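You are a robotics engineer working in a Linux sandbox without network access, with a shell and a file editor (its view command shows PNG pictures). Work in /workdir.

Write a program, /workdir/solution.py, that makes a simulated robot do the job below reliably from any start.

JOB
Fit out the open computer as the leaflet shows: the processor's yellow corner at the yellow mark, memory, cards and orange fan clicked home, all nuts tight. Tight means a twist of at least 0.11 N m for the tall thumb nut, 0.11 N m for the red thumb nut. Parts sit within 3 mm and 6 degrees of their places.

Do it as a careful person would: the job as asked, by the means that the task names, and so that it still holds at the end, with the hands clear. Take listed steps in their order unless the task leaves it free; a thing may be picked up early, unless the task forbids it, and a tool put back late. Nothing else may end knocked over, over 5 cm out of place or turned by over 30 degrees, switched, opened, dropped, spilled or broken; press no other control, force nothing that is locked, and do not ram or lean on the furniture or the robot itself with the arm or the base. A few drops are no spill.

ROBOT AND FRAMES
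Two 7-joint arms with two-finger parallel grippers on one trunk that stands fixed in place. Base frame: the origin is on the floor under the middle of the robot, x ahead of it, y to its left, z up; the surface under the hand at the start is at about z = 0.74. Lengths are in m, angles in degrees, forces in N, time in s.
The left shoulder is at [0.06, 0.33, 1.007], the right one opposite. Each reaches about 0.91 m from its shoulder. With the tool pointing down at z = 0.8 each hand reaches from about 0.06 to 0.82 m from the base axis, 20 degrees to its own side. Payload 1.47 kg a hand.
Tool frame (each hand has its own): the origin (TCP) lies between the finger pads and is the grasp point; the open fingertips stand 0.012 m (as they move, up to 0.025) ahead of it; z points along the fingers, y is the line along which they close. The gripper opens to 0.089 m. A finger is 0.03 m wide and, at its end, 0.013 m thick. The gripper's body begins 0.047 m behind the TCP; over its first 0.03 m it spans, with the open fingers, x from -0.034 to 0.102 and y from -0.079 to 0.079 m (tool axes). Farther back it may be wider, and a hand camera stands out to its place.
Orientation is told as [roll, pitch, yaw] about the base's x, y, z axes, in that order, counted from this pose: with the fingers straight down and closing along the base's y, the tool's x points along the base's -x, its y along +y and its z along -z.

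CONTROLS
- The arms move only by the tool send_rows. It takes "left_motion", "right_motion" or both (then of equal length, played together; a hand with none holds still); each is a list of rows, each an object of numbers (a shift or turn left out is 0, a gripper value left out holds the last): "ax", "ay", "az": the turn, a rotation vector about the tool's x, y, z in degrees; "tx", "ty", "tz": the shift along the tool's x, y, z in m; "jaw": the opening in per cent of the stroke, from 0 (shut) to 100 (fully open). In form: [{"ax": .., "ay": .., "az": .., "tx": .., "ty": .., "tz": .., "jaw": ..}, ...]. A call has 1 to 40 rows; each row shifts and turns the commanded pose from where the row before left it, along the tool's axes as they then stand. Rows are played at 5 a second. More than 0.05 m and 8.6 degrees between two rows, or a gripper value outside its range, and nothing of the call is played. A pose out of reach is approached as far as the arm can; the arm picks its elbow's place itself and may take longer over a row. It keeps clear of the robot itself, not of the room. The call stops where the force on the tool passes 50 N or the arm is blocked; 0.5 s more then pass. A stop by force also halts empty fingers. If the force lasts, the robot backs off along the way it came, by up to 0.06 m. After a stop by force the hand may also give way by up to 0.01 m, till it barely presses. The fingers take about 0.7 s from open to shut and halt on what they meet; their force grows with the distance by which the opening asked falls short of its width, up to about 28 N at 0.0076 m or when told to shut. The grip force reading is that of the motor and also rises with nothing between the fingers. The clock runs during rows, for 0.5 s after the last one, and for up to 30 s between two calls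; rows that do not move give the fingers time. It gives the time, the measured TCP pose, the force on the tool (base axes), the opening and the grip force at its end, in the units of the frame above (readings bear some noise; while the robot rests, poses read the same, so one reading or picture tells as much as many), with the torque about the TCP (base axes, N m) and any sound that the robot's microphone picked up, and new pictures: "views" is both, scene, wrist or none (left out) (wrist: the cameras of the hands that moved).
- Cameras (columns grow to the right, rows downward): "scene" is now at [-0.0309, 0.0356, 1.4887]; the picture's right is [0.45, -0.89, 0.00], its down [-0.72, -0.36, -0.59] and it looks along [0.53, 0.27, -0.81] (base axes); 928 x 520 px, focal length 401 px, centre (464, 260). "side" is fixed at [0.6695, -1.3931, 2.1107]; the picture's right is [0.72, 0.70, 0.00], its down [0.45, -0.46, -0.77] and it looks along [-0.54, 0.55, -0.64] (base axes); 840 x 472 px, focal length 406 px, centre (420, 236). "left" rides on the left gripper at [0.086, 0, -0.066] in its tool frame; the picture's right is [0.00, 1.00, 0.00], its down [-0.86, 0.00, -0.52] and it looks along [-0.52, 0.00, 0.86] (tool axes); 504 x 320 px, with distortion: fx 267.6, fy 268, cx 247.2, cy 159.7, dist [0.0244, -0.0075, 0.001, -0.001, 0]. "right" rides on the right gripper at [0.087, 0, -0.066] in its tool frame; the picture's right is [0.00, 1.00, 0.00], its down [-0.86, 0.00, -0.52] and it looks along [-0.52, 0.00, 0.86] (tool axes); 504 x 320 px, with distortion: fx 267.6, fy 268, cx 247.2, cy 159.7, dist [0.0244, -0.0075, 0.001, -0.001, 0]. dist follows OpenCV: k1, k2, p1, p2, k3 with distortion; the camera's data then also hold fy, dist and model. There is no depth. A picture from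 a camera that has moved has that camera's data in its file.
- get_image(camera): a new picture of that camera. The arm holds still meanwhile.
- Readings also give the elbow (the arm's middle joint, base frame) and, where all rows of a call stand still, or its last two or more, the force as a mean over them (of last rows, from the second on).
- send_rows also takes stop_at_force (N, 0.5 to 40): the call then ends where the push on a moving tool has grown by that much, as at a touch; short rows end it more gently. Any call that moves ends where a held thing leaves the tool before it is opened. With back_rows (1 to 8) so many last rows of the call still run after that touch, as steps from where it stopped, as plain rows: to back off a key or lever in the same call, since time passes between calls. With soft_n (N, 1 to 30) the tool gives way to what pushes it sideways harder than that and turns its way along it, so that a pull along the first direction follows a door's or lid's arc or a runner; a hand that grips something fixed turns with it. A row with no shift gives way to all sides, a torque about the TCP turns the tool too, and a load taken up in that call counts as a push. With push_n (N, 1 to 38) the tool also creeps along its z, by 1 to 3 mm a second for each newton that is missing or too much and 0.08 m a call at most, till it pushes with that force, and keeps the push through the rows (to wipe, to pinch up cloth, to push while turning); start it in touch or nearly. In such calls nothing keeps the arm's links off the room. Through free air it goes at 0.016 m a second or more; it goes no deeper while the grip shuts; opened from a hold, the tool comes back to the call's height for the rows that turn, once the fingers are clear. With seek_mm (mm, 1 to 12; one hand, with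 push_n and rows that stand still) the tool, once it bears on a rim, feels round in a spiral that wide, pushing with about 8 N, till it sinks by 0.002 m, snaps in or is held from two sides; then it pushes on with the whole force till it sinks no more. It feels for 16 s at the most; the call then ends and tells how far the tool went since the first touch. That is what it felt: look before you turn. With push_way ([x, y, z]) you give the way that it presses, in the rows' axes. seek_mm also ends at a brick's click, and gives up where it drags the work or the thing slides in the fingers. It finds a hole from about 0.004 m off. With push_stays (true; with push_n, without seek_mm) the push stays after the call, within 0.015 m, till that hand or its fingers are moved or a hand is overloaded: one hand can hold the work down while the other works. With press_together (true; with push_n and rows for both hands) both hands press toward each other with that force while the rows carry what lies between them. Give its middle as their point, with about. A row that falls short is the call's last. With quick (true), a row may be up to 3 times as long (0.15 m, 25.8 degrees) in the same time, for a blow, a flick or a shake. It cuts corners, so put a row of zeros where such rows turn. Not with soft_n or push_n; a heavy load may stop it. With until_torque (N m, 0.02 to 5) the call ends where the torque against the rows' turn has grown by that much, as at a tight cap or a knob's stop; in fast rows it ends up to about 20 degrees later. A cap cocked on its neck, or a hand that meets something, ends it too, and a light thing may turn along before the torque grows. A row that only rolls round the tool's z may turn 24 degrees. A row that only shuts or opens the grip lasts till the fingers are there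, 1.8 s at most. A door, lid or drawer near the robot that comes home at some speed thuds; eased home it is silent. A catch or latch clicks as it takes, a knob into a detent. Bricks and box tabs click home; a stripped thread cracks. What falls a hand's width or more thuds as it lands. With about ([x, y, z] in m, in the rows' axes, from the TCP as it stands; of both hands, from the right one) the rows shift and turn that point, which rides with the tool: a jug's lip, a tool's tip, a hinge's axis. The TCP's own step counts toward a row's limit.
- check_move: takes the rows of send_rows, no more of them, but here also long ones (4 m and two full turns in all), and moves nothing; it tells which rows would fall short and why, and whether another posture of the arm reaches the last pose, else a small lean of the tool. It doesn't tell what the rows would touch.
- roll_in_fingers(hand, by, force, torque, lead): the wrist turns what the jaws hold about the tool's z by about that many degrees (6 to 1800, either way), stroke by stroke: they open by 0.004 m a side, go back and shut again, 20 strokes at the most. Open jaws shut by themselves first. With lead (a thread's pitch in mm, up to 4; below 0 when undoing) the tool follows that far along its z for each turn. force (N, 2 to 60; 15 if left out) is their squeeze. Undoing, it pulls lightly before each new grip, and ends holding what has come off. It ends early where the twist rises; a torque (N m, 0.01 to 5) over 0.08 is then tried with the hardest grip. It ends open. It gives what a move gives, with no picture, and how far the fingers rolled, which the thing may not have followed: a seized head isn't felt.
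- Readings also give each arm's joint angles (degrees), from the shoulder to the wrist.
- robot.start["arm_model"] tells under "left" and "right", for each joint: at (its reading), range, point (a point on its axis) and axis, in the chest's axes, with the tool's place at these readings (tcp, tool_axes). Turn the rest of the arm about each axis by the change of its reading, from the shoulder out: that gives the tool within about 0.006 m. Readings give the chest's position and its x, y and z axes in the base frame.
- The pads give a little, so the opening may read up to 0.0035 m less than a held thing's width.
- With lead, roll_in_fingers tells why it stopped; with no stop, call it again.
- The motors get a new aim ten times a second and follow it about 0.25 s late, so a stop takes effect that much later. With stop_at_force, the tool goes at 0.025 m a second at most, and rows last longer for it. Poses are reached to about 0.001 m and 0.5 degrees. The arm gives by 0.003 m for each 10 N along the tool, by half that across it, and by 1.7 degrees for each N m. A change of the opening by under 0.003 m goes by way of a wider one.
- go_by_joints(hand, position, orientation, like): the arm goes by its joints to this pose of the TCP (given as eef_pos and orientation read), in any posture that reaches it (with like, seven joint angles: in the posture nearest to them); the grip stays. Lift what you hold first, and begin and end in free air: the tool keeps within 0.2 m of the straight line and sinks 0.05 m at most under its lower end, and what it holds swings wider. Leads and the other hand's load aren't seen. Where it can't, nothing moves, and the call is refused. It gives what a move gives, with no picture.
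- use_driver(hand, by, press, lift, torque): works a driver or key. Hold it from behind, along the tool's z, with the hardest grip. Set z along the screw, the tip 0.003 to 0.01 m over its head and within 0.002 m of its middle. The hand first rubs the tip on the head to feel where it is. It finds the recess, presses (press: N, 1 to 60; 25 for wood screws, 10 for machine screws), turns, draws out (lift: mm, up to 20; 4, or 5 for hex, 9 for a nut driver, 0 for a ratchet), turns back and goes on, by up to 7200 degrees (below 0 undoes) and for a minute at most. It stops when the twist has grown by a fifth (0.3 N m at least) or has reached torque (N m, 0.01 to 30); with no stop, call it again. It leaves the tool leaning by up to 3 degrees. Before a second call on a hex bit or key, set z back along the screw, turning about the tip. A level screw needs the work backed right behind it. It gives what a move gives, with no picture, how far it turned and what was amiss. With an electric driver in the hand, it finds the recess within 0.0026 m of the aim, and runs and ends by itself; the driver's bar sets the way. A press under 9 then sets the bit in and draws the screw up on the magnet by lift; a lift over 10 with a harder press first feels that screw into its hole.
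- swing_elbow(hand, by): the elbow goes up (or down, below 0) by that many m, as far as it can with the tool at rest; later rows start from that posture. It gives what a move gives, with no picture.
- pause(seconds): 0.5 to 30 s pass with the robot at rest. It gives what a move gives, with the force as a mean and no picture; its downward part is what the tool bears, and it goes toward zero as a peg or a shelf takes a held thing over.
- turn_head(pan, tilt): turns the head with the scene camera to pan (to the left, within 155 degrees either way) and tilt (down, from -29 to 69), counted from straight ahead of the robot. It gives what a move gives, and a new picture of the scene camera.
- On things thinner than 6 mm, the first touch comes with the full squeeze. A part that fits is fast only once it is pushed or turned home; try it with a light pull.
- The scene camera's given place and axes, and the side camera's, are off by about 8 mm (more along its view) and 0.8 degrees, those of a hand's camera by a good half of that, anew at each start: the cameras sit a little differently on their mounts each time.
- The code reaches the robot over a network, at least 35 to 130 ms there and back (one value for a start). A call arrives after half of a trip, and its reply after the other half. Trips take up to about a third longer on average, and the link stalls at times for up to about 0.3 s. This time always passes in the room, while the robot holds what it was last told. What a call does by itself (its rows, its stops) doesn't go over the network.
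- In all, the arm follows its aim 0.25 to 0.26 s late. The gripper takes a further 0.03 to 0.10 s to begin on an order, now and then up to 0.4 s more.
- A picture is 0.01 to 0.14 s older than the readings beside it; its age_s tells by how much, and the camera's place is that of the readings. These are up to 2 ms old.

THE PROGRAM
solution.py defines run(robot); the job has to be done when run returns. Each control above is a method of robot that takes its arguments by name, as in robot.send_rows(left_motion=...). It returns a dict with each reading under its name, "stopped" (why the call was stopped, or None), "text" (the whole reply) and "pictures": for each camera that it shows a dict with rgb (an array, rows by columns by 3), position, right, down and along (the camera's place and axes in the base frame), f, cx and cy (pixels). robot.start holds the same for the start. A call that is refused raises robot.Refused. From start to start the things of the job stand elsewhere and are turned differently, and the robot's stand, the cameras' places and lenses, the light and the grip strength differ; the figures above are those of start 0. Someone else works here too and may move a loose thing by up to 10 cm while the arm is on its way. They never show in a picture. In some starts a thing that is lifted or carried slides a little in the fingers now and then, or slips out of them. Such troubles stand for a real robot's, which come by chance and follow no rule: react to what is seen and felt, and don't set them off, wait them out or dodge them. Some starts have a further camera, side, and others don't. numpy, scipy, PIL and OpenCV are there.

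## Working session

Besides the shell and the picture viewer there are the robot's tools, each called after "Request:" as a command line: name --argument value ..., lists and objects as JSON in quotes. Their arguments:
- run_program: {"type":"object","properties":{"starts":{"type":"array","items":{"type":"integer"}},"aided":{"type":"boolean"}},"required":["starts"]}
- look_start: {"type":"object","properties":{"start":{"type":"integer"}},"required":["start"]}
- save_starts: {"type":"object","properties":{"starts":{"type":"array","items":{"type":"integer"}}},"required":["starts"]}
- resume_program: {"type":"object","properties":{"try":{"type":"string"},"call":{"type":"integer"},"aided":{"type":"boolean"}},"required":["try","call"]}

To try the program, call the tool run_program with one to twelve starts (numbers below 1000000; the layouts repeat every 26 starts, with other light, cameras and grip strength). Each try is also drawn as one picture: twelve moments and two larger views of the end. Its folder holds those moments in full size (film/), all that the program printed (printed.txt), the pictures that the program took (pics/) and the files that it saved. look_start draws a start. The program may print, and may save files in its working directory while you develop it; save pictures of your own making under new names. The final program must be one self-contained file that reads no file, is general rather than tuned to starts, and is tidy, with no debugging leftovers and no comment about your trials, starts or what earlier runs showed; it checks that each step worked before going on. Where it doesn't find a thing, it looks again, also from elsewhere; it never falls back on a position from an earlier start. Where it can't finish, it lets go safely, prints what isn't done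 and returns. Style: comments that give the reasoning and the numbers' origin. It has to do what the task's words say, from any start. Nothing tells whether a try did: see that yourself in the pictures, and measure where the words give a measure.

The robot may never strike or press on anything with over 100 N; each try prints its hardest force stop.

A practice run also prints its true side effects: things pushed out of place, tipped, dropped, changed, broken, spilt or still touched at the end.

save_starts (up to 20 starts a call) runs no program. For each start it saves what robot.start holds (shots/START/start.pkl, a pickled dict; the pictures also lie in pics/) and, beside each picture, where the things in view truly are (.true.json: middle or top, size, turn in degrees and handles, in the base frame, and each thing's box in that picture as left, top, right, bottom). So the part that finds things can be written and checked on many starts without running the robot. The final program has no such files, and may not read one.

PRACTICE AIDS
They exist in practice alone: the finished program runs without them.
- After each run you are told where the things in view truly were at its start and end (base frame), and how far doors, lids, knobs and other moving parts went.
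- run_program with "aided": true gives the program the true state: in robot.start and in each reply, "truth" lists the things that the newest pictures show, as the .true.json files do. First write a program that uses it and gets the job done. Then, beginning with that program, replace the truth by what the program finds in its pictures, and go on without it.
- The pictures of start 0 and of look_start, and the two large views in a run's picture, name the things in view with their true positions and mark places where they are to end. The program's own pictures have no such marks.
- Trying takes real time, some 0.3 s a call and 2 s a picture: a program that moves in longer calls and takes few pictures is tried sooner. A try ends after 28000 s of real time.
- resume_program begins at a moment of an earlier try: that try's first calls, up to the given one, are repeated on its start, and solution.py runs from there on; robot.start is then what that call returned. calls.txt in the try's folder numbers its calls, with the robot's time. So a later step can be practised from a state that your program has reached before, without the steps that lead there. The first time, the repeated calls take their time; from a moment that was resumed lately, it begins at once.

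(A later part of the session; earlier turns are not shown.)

```bash
cd /workdir && cat src/62_eyes*
```

```text
# --------------------------------------------------------------------- looking
# How far a thing may be from where it is thought to be, in mm and degrees.  Neighbouring edge
# points err alike, so a spread that is to hold its own against them is a quarter of the true one.
STILL = np.array([4, 4, 0.2, 0.3, 0.3, 4])  # measured before, and not touched since
GRIPPED = np.array([0.2, 0.05, 0.2, 0.1, 0.5, 0.1])  # in the tool's axes, as the fingers shut on it
SLID = np.array([1.5, 0.1, 3, 0.3, 5, 0.3])  # the pads fix all but two slides and a swing
SLIDES = np.array([(x, 0, z, 0, swing, 0) for x, z, swing in (
    (0, 0, 0), (0, 6, 0), (0, 12, 0), (6, 0, 0), (-6, 0, 0), (0, 2, 10), (0, 2, -10))], float)
SEATED = np.array([0.5, 0.5, 0.05, 0.1, 0.1, 1])
ON_STUD = np.array([0.1, 0.1, 2, 0.1, 0.1, 0.1])
DRIFT = np.array([1.5, 1.5, 0.01, 0.002, 0.002, 0.5])  # the case stands loose and creeps as parts go in


def upright(thing):
    """Of the poses in which a part looks alike, the one with z most nearly up; a lying nut gets a level y."""
    if thing.model not in KINDS:
        return thing.T
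    kind = KINDS[thing.model]
    T = max(thing.T @ kind.twins, key=lambda T: T[2, 2])
    return T @ spin(Z, np.degrees(np.arctan2(T[2, 1], T[2, 0]))) if kind.round and abs(T[2, 2]) < 0.99 else T


class Eyes:
    """Takes pictures with the hand cameras and keeps the bench's things up to date by them."""

    def __init__(self, bench):
        self.bench = bench

    def look(self, hand):
        picture = hand.picture()
        tools = {h: h.tool for h in self.bench.hands}
        # The picture and the readings each tell the tool's pose with a noise of their own.
        tools[hand] = nudged(hand.tool, difference(camera_pose(picture) @ inverse(MOUNT), hand.tool) / 2)
        robot = Solids.join([part for h, T in tools.items() for part in (
            fingers(h.width).at(T), palm(h.width).at(T), h.arm.solids(h.joints))] + [CAMERA.at(tools[self.bench.other(hand)])])
        robot.half = robot.half + 1
        view = View(picture, hand, tools, robot, hand.mount)
        view.gain = hand.gain
        return view

    def look_at(self, hand, spots, distance):
        """One view of each spot, from directions that differ and that nothing blocks."""
        turns, scales = np.tile(VIEW_TURNS, (3, 1, 1)), np.repeat([1, 1.25, 1.6], len(VIEW_TURNS))
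        sight = (turns @ hand.mount)[:, :3, :3] @ unit(Z - 0.15 * Y)  # the fingers hide the picture's foot
        fixed, views = self.bench.obstacles(), []
        for spot in spots:
            tools = shifted(turns, spot - (distance * scales)[:, None] * sight - turns[:, :3, :3] @ hand.mount[:3, 3])
            joints, strain = hand.arm.postures(tools)
            cost = (strain + np.abs(joints - hand.joints).max(2) / 150).min(1) + 3 * scales
            cost += RANDOM.random(len(cost)) / 2  # so that a second look round differs from the first
            cost[clearance(hand.body(), tools, Solids.join([CLUTTER, fixed])) < 15] = np.inf
            cost += 2 * (clearance(box(ANY, 1, 1, 1), pose(spot - 30 * sight), fixed, -200 * sight) < 0)
            for view in views:
                toward = view.camera[:3, 3] - spot
                apart = norm(unit(toward) + sight) + norm(view.camera[:3, 0] - (tools @ hand.mount)[:, :3, 0]) / 4
                cost += 3 * np.exp(-(apart / 0.6) ** 2) * (norm(toward) < 1.5 * distance)
            for k in np.argsort(cost)[:min(np.isfinite(cost).sum(), 4)]:
                try:
                    self.bench.travel(hand, tools[k])
                except Mishap:
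                    continue
                views.append(self.look(hand))
                break
        return views

    def cover(self, hand):
        """Views of the table as far as the hand sees it, row by row; each shows about 560 x 360 mm."""
        bench = self.bench
        xs, ys = (np.linspace(a + 70, b - 80, n) for (a, b), n in ((bench.x, 3), (bench.y, 6)))
        spots = np.array([(x, y, TABLE) for k, y in enumerate(ys) for x in xs[::(-1) ** k]])
        spots = spots[(norm(spots - hand.arm.shoulder) < 1000) & (spots[:, 1] < hand.arm.shoulder[1] + 500)]
        return self.look_at(hand, [spot for spot in spots if not bench.under_leaflet(spot)], 290)

    def identify(self, views, wanted, near=None, patient=True):
        """Search the views for those of the things that are lost, all over the table or `near` a spot.

        The clearest finds are taken first, and the pixels that they explain count no more.  Later
        rounds go through the table in bands, as a false trail in one could outweigh a faint true one.
        """
        bench = self.bench
        x, y = (bench.x + (-30, 30), bench.y + (-30, 30)) if near is None else near[:2, None] + (-170, 170)
        canvases = [Canvas(view, bench.known) for view in views]
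        for least, floating, bands in ((0.55, 8, 1), (0.45, 8, 4), (0.33, 25, 3))[:2 + patient]:
            for thing in [t for t in wanted if t.T is None and t.seat is None]:
                model, seeds = thing.model, [] if thing.last is None else [*thing.last @ spin(Z, (0, 180))]
                if model in RACK_SLOTS and bench.rack.T is not None:
                    seeds += [slot for T in bench.rack.T @ spin(Z, (0, 180)) for slot in T @ RACK_SLOTS[model]]
                finds = []
                for band in itertools.pairwise(np.linspace(*y, 1 + (bands if model.loose and near is None else 1))):
                    # The leaflet leans against the wall at the back.
                    found, like, met = search(model, canvases, bench.known, x + (300 * (model is LEAFLET), 0), band,
                                              [T for T in seeds if band[0] < T[1, 3] < band[1]])
                    plausible = (like > 0.3 * (met < 0.55) and -10 < gap_of(found, bench.known) < floating
                                 and not bench.under_leaflet(found.T[:3, 3]))
                    if plausible and met > least if model.loose else met > 0.2 or like > 0.8 and met > 0.1:
                        finds.append((met, found))
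                if finds:
                    met, found = max(finds, key=lambda find: find[0])
                    thing.T = upright(found)
                    thing.sure = not model.loose or met > 0.6 and thing.T[2, 2] > 0.9995 and model.radius > 30
                    for canvas in canvases:
                        canvas.paint(thing, keep=True)

    def survey(self):
        """Find the table, the case and everything else, and calibrate the cameras on them."""
        bench, hand = self.bench, self.bench.left
        views = []
        for goal in OVERVIEW:
            bench.travel(hand, goal)
            views.append(self.look(hand))
        hand.gain[:] = balance(views)
        bench.set_table(find_table(views))
        self.identify(views, [bench.leaflet])
        views += self.cover(hand)
        self.identify(views[:3] + views[3::4], [bench.case])
        if bench.case.T is None:
            raise Mishap('the case is nowhere to be seen')
        close = self.look_at(hand, apply(bench.case.T, np.array([(-90, 40, 0), (-90, -60, 0), (60, -60, 0), (60, 60, 0)])), 260)
        fit([bench.case], views[:3] + close, bench.known, [LEVEL], (16, 12, 8, 5), calibrate=True)
        fit([bench.case], views + close, bench.known, [LEVEL], (6, 4, 3, 2), shaky=True, calibrate=True)
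        bench.set_table(find_table(views + close))
        bench.leaflet.lose()
        self.identify(views, bench.things, patient=False)
        self.settle_rack(views)
        things = bench.known[1:]
        fit(things, views + close, bench.known, [freedom(t) for t in things], (3, 2), shaky=True, calibrate=True)
        # The right camera is calibrated on what the left one has measured.
        corner = min(apply(bench.case.T, CASE.corners * (0.7, 0.7, 0)), key=lambda p: norm(p - bench.right.arm.shoulder))
        more = self.cover(bench.right) + self.look_at(bench.right, corner + np.array([120 * X, 0 * X]), 280)
        bench.right.gain[:] = balance(more)
        things = [t for t in things if t is not bench.leaflet]
        fit(things, more, bench.known, [STILL / 20] * len(things), (12, 8, 5, 3, 2), shaky=True, calibrate=True)
        self.identify(views + more, bench.things)

    def settle_rack(self, views):
        """The rack shows best once the parts in it are explained; their slots tell which way it is turned."""
        bench, rack = self.bench, self.bench.rack
        if rack.T is not None:
            rack.lose()
        self.identify(views, [rack])
        if rack.T is not None:
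            rack.T = max(rack.T @ spin(Z, (0, 180)), key=lambda T: sum(
                norm((T @ RACK_SLOTS[t.model] - t.T)[:, :3, 3]).min() < 20 for t in bench.known if t.model in RACK_SLOTS))
            refit(rack, views, bench.known)

    def review(self, views):
        """Mark as lost the things whose colours are plainly missing where they should show."""
        bench = self.bench
        canvases = [Canvas(view, bench.known) for view in views]
        for thing in bench.known:
            if (thing.model.loose or thing.model in (RACK, PEG_BOARD)) and not thing.hand and thing.seat is None:
                _, like, pixels = np.sum([c.paint(thing) for c in canvases], 0)
                if like < -0.5 * pixels - 100:
                    thing.lose()

    def measure(self, thing, views):
        """Fit a thing anew to close views; if it does not show in them where it was, it is lost."""
        bench = self.bench
        thing.lose()
        found, like, met = polish(thing.model, thing.last[None], [Canvas(v, bench.known) for v in views], bench.known)
        if thing.model.loose:
            met = settle(found, views, bench.known)
        if met > 0.5 and like > 0 or met > 0.35 and like > 0.5:
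            thing.T, thing.sure, thing.views = upright(found), True, views

    def look_round(self, spots, distance):
        """Views of the spots by the left hand, unless only the right is free or it is much nearer."""
        hand = min(self.bench.hands, key=lambda h: norm(spots[0] - h.arm.shoulder) + 80 * (h.name == 'right') + FAR * bool(h.load))
        return self.look_at(hand, spots, distance)

    def inspect(self, thing):
        """Measure a thing closely from three sides; if it is not there, search round about, then everywhere."""
        bench, views = self.bench, []
        if thing.T is not None:
            views = self.look_round([thing.T[:3, 3]] * 3, 220 + thing.model.radius / 2 * (not thing.model.loose))
            self.measure(thing, views)
        if thing.T is None and thing.last is not None:
            spot = np.append(thing.last[:2, 3], TABLE + 20)
            views += self.look_round(spot + 40 * np.array([X, Y, -X, -Y]), 300)
            self.review(views)
            self.identify(views, bench.things, spot)
        if thing.T is None:
            views = [view for hand in bench.hands if not hand.load for view in self.cover(hand)]
            self.review(views)
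            self.identify(views, bench.things)
        if thing.T is None:
            raise Mishap(f'the {thing.model.name} is nowhere to be seen')

    def locate(self, thing, views):
        """Measure anew a thing that should be where it was; the newest view must show it there."""
        bench, first = self.bench, thing.T
        if thing.hand:
            return self.locate_held(thing, views)
        spread = DRIFT if thing is bench.case else STILL
        share, count = fit([thing], views[-1:], bench.known, [spread], (8, 5, 3, 2))
        if share * count < 0.25 * count - (20 if thing is bench.case else 2):  # a load may hide nearly all of the case
            thing.T, thing.sure = first, False
            raise Mishap(f'the {thing.model.name} is not where it was')
        thing.T = first
        if thing.views and thing.model.loose:
            settle(thing, thing.views + views, bench.known)
        else:
            fit([thing], views, bench.known, [spread], (8, 5, 3, 2), shaky=True)
        bench.carry_seated()

    def locate_held(self, thing, views):
        """A held thing sits as it was gripped, unless it plainly fits better where it may have slid to."""
        first, known, reaches = thing.T, self.bench.known, (12, 8, 5, 3, 2)
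        share = fit([thing], views, known, [GRIPPED], reaches, shaky=True)[0]
        if share < 0.6 or stray(thing, first) > 2.5:
            options = [(first, GRIPPED, 1.2)] + [(T, SLID, 1) for T in nudged(first, SLIDES)]
            if best_fit(thing, views, known, options, reaches, shaky=True) < 0.25:
                thing.T = first

    def locate_seated(self, thing, views, home):
        """A part that was let go in its place is there, unless it plainly fits better otherwise."""
        bench = self.bench
        fit([bench.case], views, bench.known, [DRIFT], (8, 5, 3, 2), shaky=True)
        bench.carry_seated()
        T = min(bench.case.T @ home @ KINDS[thing.model].turns, key=lambda T: stray(thing, T))
        return best_fit(thing, views, bench.known, [(T, SEATED, 1.15), (T, LOOSE / 4, 1), (thing.T, LOOSE / 4, 1)])

    def inspect_seated(self, thing, home):
        """Measure from three sides a part that should be in its place or nearly so."""
        views = self.look_round([thing.T[:3, 3]] * 3, 220)
        if self.locate_seated(thing, views, home) > 0.4:
            thing.sure = True
        else:
            self.measure(thing, views)

    def locate_nut(self, nut, views, home):
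        """Measure how far down its stud a nut is."""
        bench = self.bench
        self.locate(bench.case, views)
        best_fit(nut, views, bench.known, [(bench.case.T @ shifted(home, up * Z), ON_STUD, 1) for up in (0, 3, 6)])
        nut.seat = inverse(bench.case.T) @ nut.T
```

```bash
cd /workdir && cat src/70_plan*
```

```text
# ------------------------------------------------------------------- planning
# Costs are in points; one point is about as bad as 30 degrees of lean or a gap of only 2 mm.
PUT_DOWN, OTHER_HAND, FAILED = 6, 1, 4


def gaps(tools, width, fixed):
    """The room for a gripper that comes and goes open along its axis, and shut straight up.

    Moves are guarded, so the last 3 mm along the fingers need not be free.
    """
    tools = tools @ pose(-3 * Z)
    return np.minimum(clearance(gripper(width + 6), tools, fixed, -150 * tools[:, :3, 2], 8),
                      clearance(gripper(width), tools, fixed, 150 * Z, 8))


def ease(parts, grips, fixed, hands=(), lean=58):
    """The cost of taking or leaving a part at these poses by these grips: for each hand, or for any."""
    tools = parts @ grips['T']
    shape, widths = tools.shape[:-2], np.broadcast_to(grips['width'], tools.shape[:-2]).ravel()
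    lever = norm((tools @ pose(15 * Z) - parts)[..., :2, 3]).ravel()
    tools = tools.reshape(-1, 4, 4)
    tilt = angle(tools[:, :3, 2], -Z)
    cost = np.where(tilt < lean + 7, (tilt / 30) ** 2 + lever / 25, np.inf)
    reach = [np.maximum(hand.arm.excess(tools)[0], hand.arm.excess(shifted(tools, 35 * Z))[0]) < 0 for hand in hands]
    for width in np.unique(widths):
        some = np.flatnonzero(np.isfinite(cost) & (widths == width) & (np.any(reach, 0) if hands else True))
        gap = gaps(tools[some], width, fixed)
        cost[some] += np.where(gap < -0.5, np.inf, np.interp(gap, (0, 2, 6), (4, 1, 0)))
    costs = np.where(reach, cost, np.inf) if hands else cost[None]
    for hand, cost in zip(hands, costs):
        some = np.flatnonzero(np.isfinite(cost))
        if len(some):
            T = tools[some]
            ends = [hand.arm.within_reach(end) for end in (shifted(T, 120 * Z), T @ pose(-150 * Z))]
            joints, strain = hand.arm.course(T, *ends)
            wrists = hand.arm.links(joints[:, 0])[:, 5]
            cost[some] += np.where(clearance(hand.arm.limbs[5], wrists, fixed, -200 * T[:, :3, 2], 8) < 8, np.inf, strain.min(1))
    return costs.reshape(len(costs), *shape)


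def apart(grip, grips):
    """The cost of a second hand taking the part by each of the grips while the first has it by `grip`."""
    gap = np.full(len(grips), -1.0)
    for width in np.unique(grips['width']):
        some = np.flatnonzero((grips['width'] == width) & (angle(grips['T'][:, :3, 2], grip['T'][:3, 2]) > 55))
        gap[some] = clearance(gripper(width + 9), grips['T'][some], gripper(grip['width'] + 7).at(grip['T']), enough=8)
    return np.where(gap < 1, np.inf, np.interp(gap, (1, 3, 8), (4, 1.5, 0)))


def grip_of(hand):
    """The grip by which the hand has its load: the planned one, unless the load has plainly slid."""
    grip, slid = hand.grip[None].copy(), hand.load.T @ hand.grip['T']
    if norm(slid[:3, 3]) > 4 or norm(turn_of(slid)) > 7:
        grip['T'] = inverse(hand.load.T)
    return grip


class Plan:
    """What it costs to get a part to its home from each grip of each hand, by value iteration.

    From a grip, the part can be put in, put down on the table to be gripped anew, or handed over.
    """

    def __init__(self, bench, model, home):
        self.bench, self.model, self.kind, self.home = bench, model, KINDS[model], home
        self.grips = self.kind.grips
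        self.hand_over = 6 + 400 / model.radius  # the smaller the part, the less room there is for two grippers
        self.inserts, self.rests = self.insert_costs(self.grips).min(1), self.rest_costs(self.grips)
        self.iterate()

    def insert_costs(self, grips):
        """By hand, by the turn in which the part goes in, and by grip."""
        bench = self.bench
        fixed = bench.obstacles(*(t for t in bench.known if t.model.loose and t.seat is None and t.model is self.model))
        homes = shifted(bench.case.T @ self.home @ self.kind.turns, self.kind.fall * Z)
        return ease(homes[:, None], grips, fixed, bench.hands, self.kind.lean)

    def rest_costs(self, grips):
        """By the side on which the part lies on a bare table, and by grip."""
        return ease(shifted(self.kind.rests, Z)[:, None], grips, FLOOR)[0]

    def iterate(self):
        fresh = self.grips['cost'] + np.array([[0], [OTHER_HAND]])
        self.onward = fresh + self.inserts  # for each hand that has just taken each grip
        for _ in range(3):
            self.regrip = PUT_DOWN + (self.rests + self.onward.min(0)).min(1, keepdims=True)
            value = np.minimum(self.inserts, (self.rests + self.regrip).min(0))
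            if self.kind.pairs is not None:
                value = np.minimum(value, self.hand_over + (self.kind.pairs + self.onward[::-1, None]).min(2))
            self.onward = fresh + value

    def allow_handover(self):
        """The table of all pairs of grips takes seconds, so it is only made when it is needed."""
        if self.kind.pairs is None:
            self.kind.pairs = np.array([apart(grip, self.grips) for grip in self.grips], np.float32)
            self.iterate()

    def doubts(self, thing):
        """Extra cost for each hand's grips that are like ones which have failed on this thing."""
        cost = np.zeros(self.onward.shape)
        for hand, grip in thing.failed:
            unlike = np.min([norm((self.grips['T'] - T)[:, :3].reshape(-1, 12) * np.tile([1, 1, 1, 0.03], 3))
                             for T in grip['T'] @ spin(Z, (0, 180))], 0)
            cost[self.bench.hands.index(hand)] += FAILED * np.exp(-(unlike / 0.4) ** 2)
        return cost

    def pick(self, thing, *without, aside=False):
        """The cheapest cost, hand and grip to take the thing: to go home, or only to be put `aside`."""
        bench = self.bench
        onward = self.doubts(thing) + (self.grips['cost'] + self.rests.min(0) if aside else self.onward)
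        some = np.flatnonzero(np.isfinite(onward.min(0)))
        grips = np.tile(self.grips[some], (6 if self.kind.round else 1, 1))  # a nut can be gripped at any spin
        grips['T'] = spin(Z, 5 * np.arange(len(grips))[:, None]) @ grips['T']
        cost = onward[:, None, some] + ease(thing.T, grips, bench.obstacles(thing, *without), bench.hands)
        h, *g = np.unravel_index(cost.argmin(), cost.shape)
        return cost.min(), bench.hands[h], grips[tuple(g)]

    def spot(self, hand, aside=False):
        """The cost and pose of the best place on the table to put the hand's load down."""
        bench, grip, thing = self.bench, grip_of(hand), hand.load
        costs = self.rest_costs(grip)[:, 0] + (0 if aside else self.regrip[:, 0])
        best = np.inf, None
        fixed = bench.obstacles()
        grid = floor_grid(bench.x + (50, -50), bench.y + (50, -50), 25).reshape(-1, 3) * (1, 1, 0)
        for r in np.argsort(costs)[:3]:
            if costs[r] >= best[0] - 2:
                break
            parts = (pose(grid)[:, None] @ spin(Z, range(0, 360, 30)) @ self.kind.rests[r]).reshape(-1, 4, 4)
            parts = parts[hand.arm.excess(parts @ grip['T'])[0] < -5]
            corners = apply(parts, self.model.corners)[..., :2]
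            edge = np.minimum(corners - (bench.x[0], bench.y[0]), (bench.x[1], bench.y[1]) - corners).min((1, 2))
            room = clearance(self.model.solids, parts, fixed[fixed.corners()[..., 2].max(1) > TABLE + 1], 100 * Z, 50)
            cost = (PUT_DOWN + np.interp(room, (7, 15, 50), (99, 1.5, 0)) + np.interp(edge, (10, 20, 70), (99, 1.5, 0))
                    + norm((parts - hand.tool)[:, :2, 3]) / 600)
            # What it costs to go on from there is bounded by reach alone, and the most promising are worked out.
            onward = (self.doubts(thing) + self.onward) * (not aside)
            some = np.argsort(self.rests[r] + onward.min(0))[:40]
            tools = parts[:, None] @ self.grips['T'][some]
            bound = cost + np.min([np.where(h.arm.excess(tools)[0] < -5, (self.rests[r] + o)[some], 50).min(1)
                                   for h, o in zip(bench.hands, onward)], 0) + self.rest_costs(grip)[r, 0]
            for few in np.array_split(np.argsort(bound)[:1500], 25):
                if not len(few) or bound[few[0]] > min(best[0] - 1, 90):
                    break
                total = cost[few] + ease(shifted(parts[few], Z), grip, fixed, [hand])[0]
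                few, total = few[total < best[0]], total[total < best[0]]
                total += (ease(parts[few, None], self.grips[some], fixed, bench.hands) + onward[:, None, some]).min((0, 2))
                if len(few) and total.min() < min(best[0], 90):
                    best = total.min(), parts[few[total.argmin()]]
        return best

    def meeting(self, giver):
        """The cost of handing the load over, the pose of the part for it, and the taker's grip.

        The tools point at each other across the robot's y axis, over the table and not high above it.
        """
        bench, held, taker = self.bench, grip_of(giver)[0], self.bench.other(giver)
        costs = self.hand_over + apart(held, self.grips) + (self.onward + self.doubts(giver.load))[bench.hands.index(taker)]
        fixed = Solids.join([CLUTTER, bench.obstacles()])
        spots = pose([(max(bench.x[0] + 130, 440), y, HIGH + z) for y in (20, 120) for z in (70, 130)])
        turns = (spots[:, None, None] @ spin(Z, (0, 30, -30))[:, None] @ spin(Y, range(0, 360, 30))).reshape(-1, 4, 4)
        best = np.inf, None, None
        for g in np.argsort(costs)[:12]:
            if costs[g] >= best[0] - 1.5:
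                break
            grip = self.grips[g]
            across = unit(grip['T'][:3, 2] - held['T'][:3, 2]) * (1 if giver is bench.left else -1)
            parts = turns @ inverse(frame(unit(np.cross(across, (0.36, 0.48, 0.8))), across))
            cost, arms = costs[g] + (parts[:, 2, 3] - HIGH) / 200, []
            for hand, G in ((giver, held), (taker, grip)):
                tools = parts @ G['T']
                joints, strain = hand.arm.course(tools, tools @ pose(-APART * Z))
                cost += strain.min(1) + (1 + tools[:, 2, 2]) + 99 * (hand.arm.excess(tools)[0] > 0)
                cost += 99 * (clearance(gripper(G['width']), tools, fixed, -APART * tools[:, :3, 2]) < 12)
                arms.append([(hand.arm, q) for q in joints[range(len(parts)), strain.argmin(1)]])
            for k in np.argsort(cost)[:10]:
                one, two = (arm.solids(q) for arm, q in (a[k] for a in arms))
                if cost[k] < min(best[0], 90) and clearance(one, np.eye(4), two)[0] > 20:
                    best = cost[k], parts[k], grip
        return best
```

```bash
cd /workdir && cat src/80_work*
```

```text
# -------------------------------------------------------------------- working
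NEAR = 45  # the last look at a part is taken this far back from the grip
TOUCH = 4  # N; the least push that the noise of the force reading does not fake
TIGHT = 0.16  # N m; the task asks for 0.11
PITCH = 0.8  # mm a turn, for both kinds of nut
MISHAPS = 12  # in one step, before the work is given up


class Worker:
    """Takes the parts home, one step of the leaflet after the other."""

    def __init__(self, robot):
        self.bench = Bench(robot)
        self.eyes = Eyes(self.bench)
        self.in_the_way = None  # a part that is only being moved aside
        self.tries = 0  # how often the part in the hand has been tried in its place with this grip

    def opening(self, tool, width, thing):
        """As wide as the things round about allow, for the gripper at this pose."""
        fixed = self.bench.obstacles(thing)
        room = {spare: gaps(tool[None], width + 2 * spare - 6, fixed)[0] for spare in (8, 6, 4.5, 3)}
        return width + 2 * max(room, key=lambda spare: min(room[spare], 3, room[3] - 0.2))

    def close_in(self, hand, thing, grip):
        """Bring the open fingers round the thing, with two looks on the way; returns whether they touched."""
        bench, views = self.bench, []
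        goal = planned = bench.place(thing) @ grip['T']
        hand.jaw(grip['width'] + 9 if thing.hand else self.opening(goal, grip['width'], thing))
        gate = goal @ pose(-APART * Z) if thing.hand else bench.gate(hand, goal @ pose(-(NEAR + 20) * Z), -goal[:3, 2])
        bench.travel(hand, gate, goal, alone=not thing.hand)
        thing.sure = False
        for _ in range(2):
            views.append(self.eyes.look(hand))
            self.eyes.locate(thing, views)
            if KINDS[thing.model].round and not thing.hand:  # how a nut is spun does not show
                thing.T = thing.T @ spin(Z, turn_of(inverse(thing.T) @ planned @ inverse(grip['T']))[2])
            goal = bench.place(thing) @ grip['T']
            if norm((goal - planned)[:3, 3]) > 8 or norm(turn_of(inverse(goal) @ planned)) > 9:
                raise Mishap(f'the {thing.model.name} stands otherwise than it did')
            near = goal @ pose(-NEAR * Z)
            if norm((near - hand.aim)[:3, 3]) > 1.2 and hand.slide(near, TOUCH):
                raise Mishap(f'the hand met something on its way to the {thing.model.name}')
        # Under a thin part that lies flat, and where the table is near, the fingertips feel their way down.
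        shut, now = (fingers(width).at(goal).corners()[..., 2].min() for width in (grip['width'], hand.width))
        feel = not thing.hand and (shut < TABLE + 4 or grip['thin'] and np.abs(thing.T[2, :3]).max() > 0.998)
        deeper = min(shut - TABLE, 4) + now - shut + 3.5 if feel else 1.5 * (grip['thin'] and not thing.hand)
        touched = hand.slide(goal @ pose(deeper * Z), TOUCH, step=2.5)
        if touched and (inverse(goal) @ hand.tool)[2, 3] < -4.5:
            raise Mishap(f'the fingers met something before they were round the {thing.model.name}')
        return touched

    def take(self, hand, thing, grip):
        """Grip a thing that lies somewhere or that the other hand holds, and see how it sits in the fingers."""
        bench, giver = self.bench, thing.hand
        thing.failed.append((hand, grip))
        touched = self.close_in(hand, thing, grip)
        opening = hand.width
        if touched and grip['thin']:  # the tips stay down on what bears the part while they shut
            hand.send([{}, {}, {'jaw': 0}, {}, {}, {}, {}], **hand.pushing(3, hand.aim[:3, 2]))
        else:
            hand.jaw(0)
        # The pads give by up to 3.5 mm, and on the processor they end on its lid, which is 5 mm narrower.
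        if not -3.5 - 3.5 * (thing.model is PROCESSOR) < hand.width - grip['width'] < 3:
            hand.jaw(opening)
            raise Mishap(f'the fingers did not shut on the {thing.model.name} as they should')
        T = inverse(grip['T'])
        T = shifted(T, (inverse(hand.tool) @ bench.place(thing) - T)[:3, 3] * (1, 0, 1))
        if giver:
            giver.load = None
        hand.hold(thing, grip, T)
        thing.failed.pop()
        self.tries = 0
        if giver:
            giver.jaw(giver.width + 7)
        bench.rise(giver or hand)
        self.eyes.locate(thing, [self.eyes.look(hand)])

    def release(self, hand):
        """Let go and back off; returns the thing."""
        thing = hand.let_go()
        hand.jaw(self.opening(hand.tool, hand.width, thing))
        if hand.slide(hand.aim @ pose(-NEAR * Z), 8, step=5):
            raise Mishap(f'the fingers caught on something as they left the {thing.model.name}')
        return thing

    def put_down(self, hand, part):
        bench, thing = self.bench, hand.load
        goal = part @ inverse(thing.T)
        bench.travel(hand, bench.gate(hand, goal, Z), goal)
        view = self.eyes.look(hand)
        self.eyes.locate(thing, [view])
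        goal = part @ inverse(thing.T)
        if hand.slide(shifted(goal, 14 * Z), TOUCH) or hand.slide(shifted(goal, -5 * Z), TOUCH, 1.5) and hand.tool[2, 3] > goal[2, 3] + 7:
            self.eyes.review([view])
            self.eyes.identify([view], bench.things, part[:3, 3])
            raise Mishap(f'the {thing.model.name} met something on its way down')
        self.release(hand)
        thing.T = at_rest(thing)
        bench.rise(hand)

    def insert(self, hand, home):
        """Put the load into its place, given in the case's frame."""
        bench, thing = self.bench, hand.load
        kind, views = KINDS[thing.model], []
        self.tries += 1
        if kind.round:  # a nut is turned back first, so that the wrist has room to start it
            joints, strain = hand.arm.postures((bench.case.T @ home @ inverse(thing.T))[None])
            home = home @ spin(Z, hand.arm.roll_sign * joints[0, strain.argmin(), 6] + 120)

        def goal(height):
            return shifted(bench.case.T @ home @ inverse(thing.T), height * Z)

        def seated():
            return hand.heard('snap') if kind.clicks else (hand.tool - goal(0))[2, 3] < kind.fall + 4

        bench.travel(hand, bench.gate(hand, goal(kind.depth + 25), Z), goal(0))
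        for height in (12, 6):
            views.append(self.eyes.look(hand))
            self.eyes.locate(thing, views[-1:])
            self.eyes.locate(bench.case, views)
            above = goal((hand.aim - goal(0))[2, 3])
            if (norm((above - hand.aim)[:3, 3]) > 2 and hand.slide(above, TOUCH)) or hand.slide(goal(kind.depth + height), TOUCH):
                raise Mishap(f'the {thing.model.name} met something above its place')
        hand.slide(goal(-1.5), TOUCH, step=1 + kind.depth / 25)
        if kind.round:
            self.start_nut(hand, goal(kind.depth))
        else:
            if not (kind.clicks and seated()):
                hand.send([{}] * 8, soft_n=2, **hand.pushing(kind.push))
            if not seated():
                hand.send([{}] * 3, seek_mm=4, **hand.pushing(kind.push))
                if not seated():
                    raise Mishap(f'the {thing.model.name} did not go in')
                hand.send([{}] * 6, soft_n=1, **hand.pushing(3))  # the fingers give way till they no longer press sideways
        thing.fast = kind.round or kind.clicks
        self.release(hand)
        views = [self.eyes.look(hand)]
        bench.rise(hand)
        share = self.eyes.locate_seated(thing, views + [self.eyes.look(hand)], home @ pose((kind.depth - 1) * kind.round * Z))
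        # Two views from above cannot tell a processor that rides on its socket's rim from one that is in.
        thing.sure = share > 0.3 and self.is_home(thing, home) and thing.model is not PROCESSOR

    def start_nut(self, hand, on_stud):
        """Give the nut its first turns without letting go; a light pull then shows whether it has caught."""
        nut = hand.load
        if self.tries > 1:
            hand.send([{}] * 3, seek_mm=3, **hand.pushing(6))
        if abs((hand.tool - on_stud)[2, 3]) > 4:
            raise Mishap(f'the {nut.model.name} is not on its stud')
        path = hand.aim @ nut.T @ spin(Z, np.linspace(0, -240, 31)[1:]) @ inverse(nut.T)
        hand.follow(path, **hand.pushing(3))
        height = hand.tool[2, 3]
        hand.send([{}] * 6, **hand.pushing(3, Z))
        if hand.tool[2, 3] > height + 3.5:
            raise Mishap(f'the {nut.model.name} did not catch its thread')

    def reach_nut(self, nut):
        """Put the open fingers round a nut on its stud, with the wrist in the middle of its range."""
        grips = KINDS[nut.model].grips
        grips = grips[grips['T'][:, 2, 2] < -0.999]
        nut.T = levelled(nut)
        hand = min(self.bench.hands, key=lambda h: h.arm.excess(nut.T @ grips['T'][0])[0] > -20)
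        grip = grips[np.abs(hand.arm.postures(nut.T @ grips['T'])[0][:, 0, 6]).argmin()]
        self.close_in(hand, nut, grip)
        return hand, grip

    def screw(self, nut, home, turns):
        """Run a started nut down by so many turns, or until it is tight; returns whether it is tight and home."""
        bench = self.bench
        hand, grip = self.reach_nut(nut)
        for _ in range(int(turns / 2.5)):
            hand.call('roll_in_fingers', hand=hand.name, by=900, force=20, torque=TIGHT, lead=PITCH)
            if hand.heard('hold nothing'):
                raise Mishap(f'the {nut.model.name} is not between the fingers')
            if tight := hand.heard('rose to the torque'):
                break
            # The tool drifts by a mm or two in each call: back onto the nut's axis, as it is now rolled.
            nut.T = shifted(nut.T, -min(2.5 * PITCH, self.miss(nut, home)[0][2]) * Z)
            nut.seat = inverse(bench.case.T) @ nut.T
            hand.go(frame(-Z, unit(hand.tool[:3, 1] * (1, 1, 0)), (nut.T @ grip['T'])[:3, 3]), hand.joints)
        bench.rise(hand)
        self.eyes.locate_nut(nut, [self.eyes.look(hand)], home)
        return tight and self.miss(nut, home)[0][2] < 3

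    def unscrew(self, nut):
        """Take off a nut that is cocked or turns idly; the hand is left holding it."""
        hand, grip = self.reach_nut(nut)
        nut.seat, nut.fast = None, False
        for _ in range(3):
            hand.call('roll_in_fingers', hand=hand.name, by=-1200, force=20, torque=2 * TIGHT, lead=-PITCH)
            if abs(hand.width - grip['width']) < 2.5:
                hand.hold(nut, grip, inverse(grip['T']))
                break
        self.bench.rise(hand)

    def miss(self, thing, home):
        """How far a part is from its place, in mm (case axes) and in degrees."""
        kind = KINDS[thing.model]
        errors = inverse(self.bench.case.T @ home @ kind.turns) @ thing.T
        turn = angle(errors[0, :3, 2], Z) if kind.round else norm(turn_of(errors)).min()
        return (inverse(self.bench.case.T) @ thing.T - home)[:3, 3], turn

    def is_home(self, thing, home):
        """The task allows 3 mm and 6 degrees; a click or a caught thread is surer than a picture.

        The processor must lie flat, or the heat sink will not.
        """
        kind, (shift, turn) = KINDS[thing.model], self.miss(thing, home)
        shift[2] = max(shift[2] - kind.depth * kind.round, 0)
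        if kind.clicks or kind.round:
            return thing.fast and norm(shift) < 4.5 and turn < 8
        return norm(shift) < 2.7 and turn < 5.5 and (thing.model is not PROCESSOR or turn < 3 and shift[2] < 1.3)

    def press(self, thing, home):
        """With shut fingertips, press a part that is nearly home until it clicks, or rub it round till it drops in."""
        bench, kind = self.bench, KINDS[thing.model]
        top = apply(thing.T, thing.model.skin[thing.model.normal[:, 2] > 0.9])
        top = np.append(top[:, :2].mean(0), top[:, 2].max())
        tools = shifted(spin(Z, range(0, 360, 30)) @ DOWN, top + fingertip(0) * Z)
        grips = np.array([(T, 0, 0, False) for T in inverse(thing.T) @ tools], GRIP)
        costs = ease(thing.T, grips, bench.obstacles(thing), bench.hands) + [[0], [OTHER_HAND]]
        h, g = np.unravel_index(costs.argmin(), costs.shape)
        hand, goal, thing.sure = bench.hands[h], tools[g], False
        hand.jaw(0)
        bench.travel(hand, bench.gate(hand, goal, Z), goal)
        if not hand.slide(shifted(goal, 8 * Z), TOUCH):
            hand.slide(shifted(goal, -8 * Z), TOUCH, 1.5)
        toward = -bench.case.T[:3, :2] @ self.miss(thing, home)[0][:2]
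        circles = 2 * spin(Z, np.arange(24) * 30)[:, :3, 0] + np.outer(np.minimum(np.arange(24) / 6, 1), toward)
        hand.follow(shifted(np.tile(hand.aim, (24, 1, 1)), circles * (not kind.clicks)), **hand.pushing(kind.push))
        # A part that takes the whole push at the height of its seat without a click has clicked before.
        thing.fast = kind.clicks and (hand.heard('snap') or self.miss(thing, home)[0][2] < 1)
        bench.rise(hand)

    def carry_on(self, hand, plan):
        """Do the cheapest thing with the part in the hand."""
        bench, thing = self.bench, hand.load
        if thing.model is not plan.model or thing is self.in_the_way:
            cost, part = Plan(bench, thing.model, dict(STEPS)[thing.model]).spot(hand, aside=True)
            self.in_the_way = None
        else:
            inserts = plan.insert_costs(grip_of(hand))[bench.hands.index(hand), :, 0] + FAILED * self.tries
            cost, part = plan.spot(hand) if inserts.min() > plan.regrip.min() else (np.inf, None)
            if min(inserts.min(), cost) > plan.hand_over + 4:
                plan.allow_handover()
                price, meeting, grip = plan.meeting(hand)
                if price < min(inserts.min(), cost):
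                    plan.hand_over += 8  # so that it is not passed to and fro
                    goal = meeting @ inverse(thing.T)
                    bench.travel(hand, goal, goal @ pose(-APART * Z))
                    return self.take(bench.other(hand), thing, grip)
                cost, part = plan.spot(hand)
            if inserts.min() < cost:
                return self.insert(hand, plan.home @ plan.kind.turns[inserts.argmin()])
        if part is None:
            cost, part = plan.spot(hand, aside=True)
        if part is None:
            raise Mishap(f'there is no place to put the {thing.model.name}')
        self.put_down(hand, part)

    def fetch(self, plan):
        """Take the part of the planned kind that is easiest to get, or else what lies in its way."""
        bench = self.bench
        things = [t for t in bench.things if t.model is plan.model and t.seat is None]
        found = [t for t in things if t.T is not None]
        if not found:
            return self.eyes.inspect(things[0])
        picks = [(*plan.pick(t), t) for t in found]
        if min(pick[0] for pick in picks) > plan.hand_over + 4:
            plan.allow_handover()
            picks = [(*plan.pick(t), t) for t in found]
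        cost, hand, grip, thing = min(picks, key=lambda pick: pick[0] + 20 * len(self.lying_on(pick[3])))
        if not thing.sure:
            return self.eyes.inspect(thing)
        others = self.lying_on(thing)
        if not others and cost > plan.hand_over + 20:
            loose = [t for t in bench.known if t.model.loose and t.seat is None and t is not thing]
            others = [t for t in loose if norm((t.T - thing.T)[:3, 3]) < 220 and plan.pick(thing, t)[0] < cost - 12]
        for other in others:
            if not other.sure:
                return self.eyes.inspect(other)
            price, helper, hold = Plan(bench, other.model, dict(STEPS)[other.model]).pick(other, aside=True)
            if np.isfinite(price):
                self.in_the_way = other
                return self.take(helper, other, hold)
        if not np.isfinite(cost):
            thing.sure = False
            raise Mishap(f'there is no way to grip the {thing.model.name}')
        self.take(hand, thing, grip)

    def lying_on(self, thing):
        """The loose things that it would carry along if it were lifted."""
        return [t for t in self.bench.known if t.model.loose and t.seat is None and t is not thing and clearance(
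            thing.model.solids, shifted(thing.T, 5 * Z), t.model.solids.at(t.T), 100 * Z)[0] < -2.5]

    def recover(self):
        """Get both hands up; a load that will not come along is left where it is."""
        for hand in sorted(self.bench.hands, key=lambda h: h.load is not None):
            try:
                self.bench.rise(hand)
            except Mishap:
                if hand.load:
                    hand.let_go()
                    hand.jaw(hand.width + 6)
                hand.slide(self.bench.gate(hand, hand.aim, Z), 25)

    def near_home(self, model, home):
        """The part of this model that is in that place, or nearly so."""
        for thing in self.bench.known:
            if thing.model is model and not thing.hand:
                shift, turn = self.miss(thing, home)
                if norm(shift) < 10 and turn < 15:
                    return thing

    def fit_part(self, model, home):
        """Look, plan, act and check until a part of this model is in that place; returns the part."""
        bench, plan, mishaps, pressed, self.in_the_way = self.bench, None, 0, 0, None
        for _ in range(5 * MISHAPS):
            holder = next((hand for hand in bench.hands if hand.load), None)
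            try:
                if not bench.case.sure:
                    self.eyes.inspect(bench.case)
                    bench.carry_seated()
                    continue
                plan, there = plan or Plan(bench, model, home), self.near_home(model, home)
                if holder:
                    self.carry_on(holder, plan)
                elif there and there.seat is not None:
                    return there
                elif there and not there.sure:
                    self.eyes.inspect_seated(there, home)
                elif there and self.is_home(there, home):
                    there.seat = inverse(bench.case.T) @ there.T
                    return there
                elif there and pressed < 2 and not plan.kind.round:
                    pressed += 1
                    self.press(there, home)
                elif there and plan.kind.round:
                    self.unscrew(there)
                else:
                    pressed = 0
                    self.fetch(plan)
            except Mishap as mishap:
                print(f'{model.name}: {mishap}')
                self.recover()
                if (mishaps := mishaps + 1) == MISHAPS:
                    break
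                plan = None
        raise Mishap(f'the {model.name} could not be put in')

    def fasten(self, model, home, turns=12.5):
        """Start a nut and run it down: by a few turns, or until it is tight."""
        for _ in range(5):
            nut = self.fit_part(model, home)
            try:
                if self.screw(nut, home, turns) or turns < 10:
                    return
                nut.seat, nut.fast = None, False
                raise Mishap('it is not tight in its place')
            except Mishap as mishap:
                print(f'{model.name}: {mishap}')
                nut.seat, nut.sure = None, False
                self.recover()
        raise Mishap(f'a {model.name} could not be tightened')

    def do(self, step):
        """One nut alone would tilt what it holds, so the first of a pair stops short of tight.

        Tightening either may ease the other, so both are tried again once the second is down.
        """
        model, home = STEPS[step]
        if not KINDS[model].round:
            self.fit_part(model, home)
        elif STEPS[step - 1][0] is not model:
            self.fasten(model, home, 5)
        else:
            for place in (home, STEPS[step - 1][1], home):
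                self.fasten(model, place)

    def stand_clear(self):
        """Put down whatever is still in a hand, and take the hands away."""
        for hand in sorted(self.bench.hands, key=lambda h: h.load is None):
            for _ in range(3):
                try:
                    if hand.load:
                        plan = Plan(self.bench, hand.load.model, dict(STEPS)[hand.load.model])
                        self.in_the_way = hand.load
                        self.carry_on(hand, plan)
                    self.bench.park(hand)
                    break
                except Mishap:
                    self.recover()


def run(robot):
    worker, done = Worker(robot), 0
    try:
        worker.eyes.survey()
        for done in range(len(STEPS)):
            worker.do(done)
        print('All parts are in their places and all nuts are tight.')
    except Mishap as mishap:
        print(f'Stopped because {mishap}. Not done:', ', '.join(model.name for model, _ in STEPS[done:]))
    worker.stand_clear()
```

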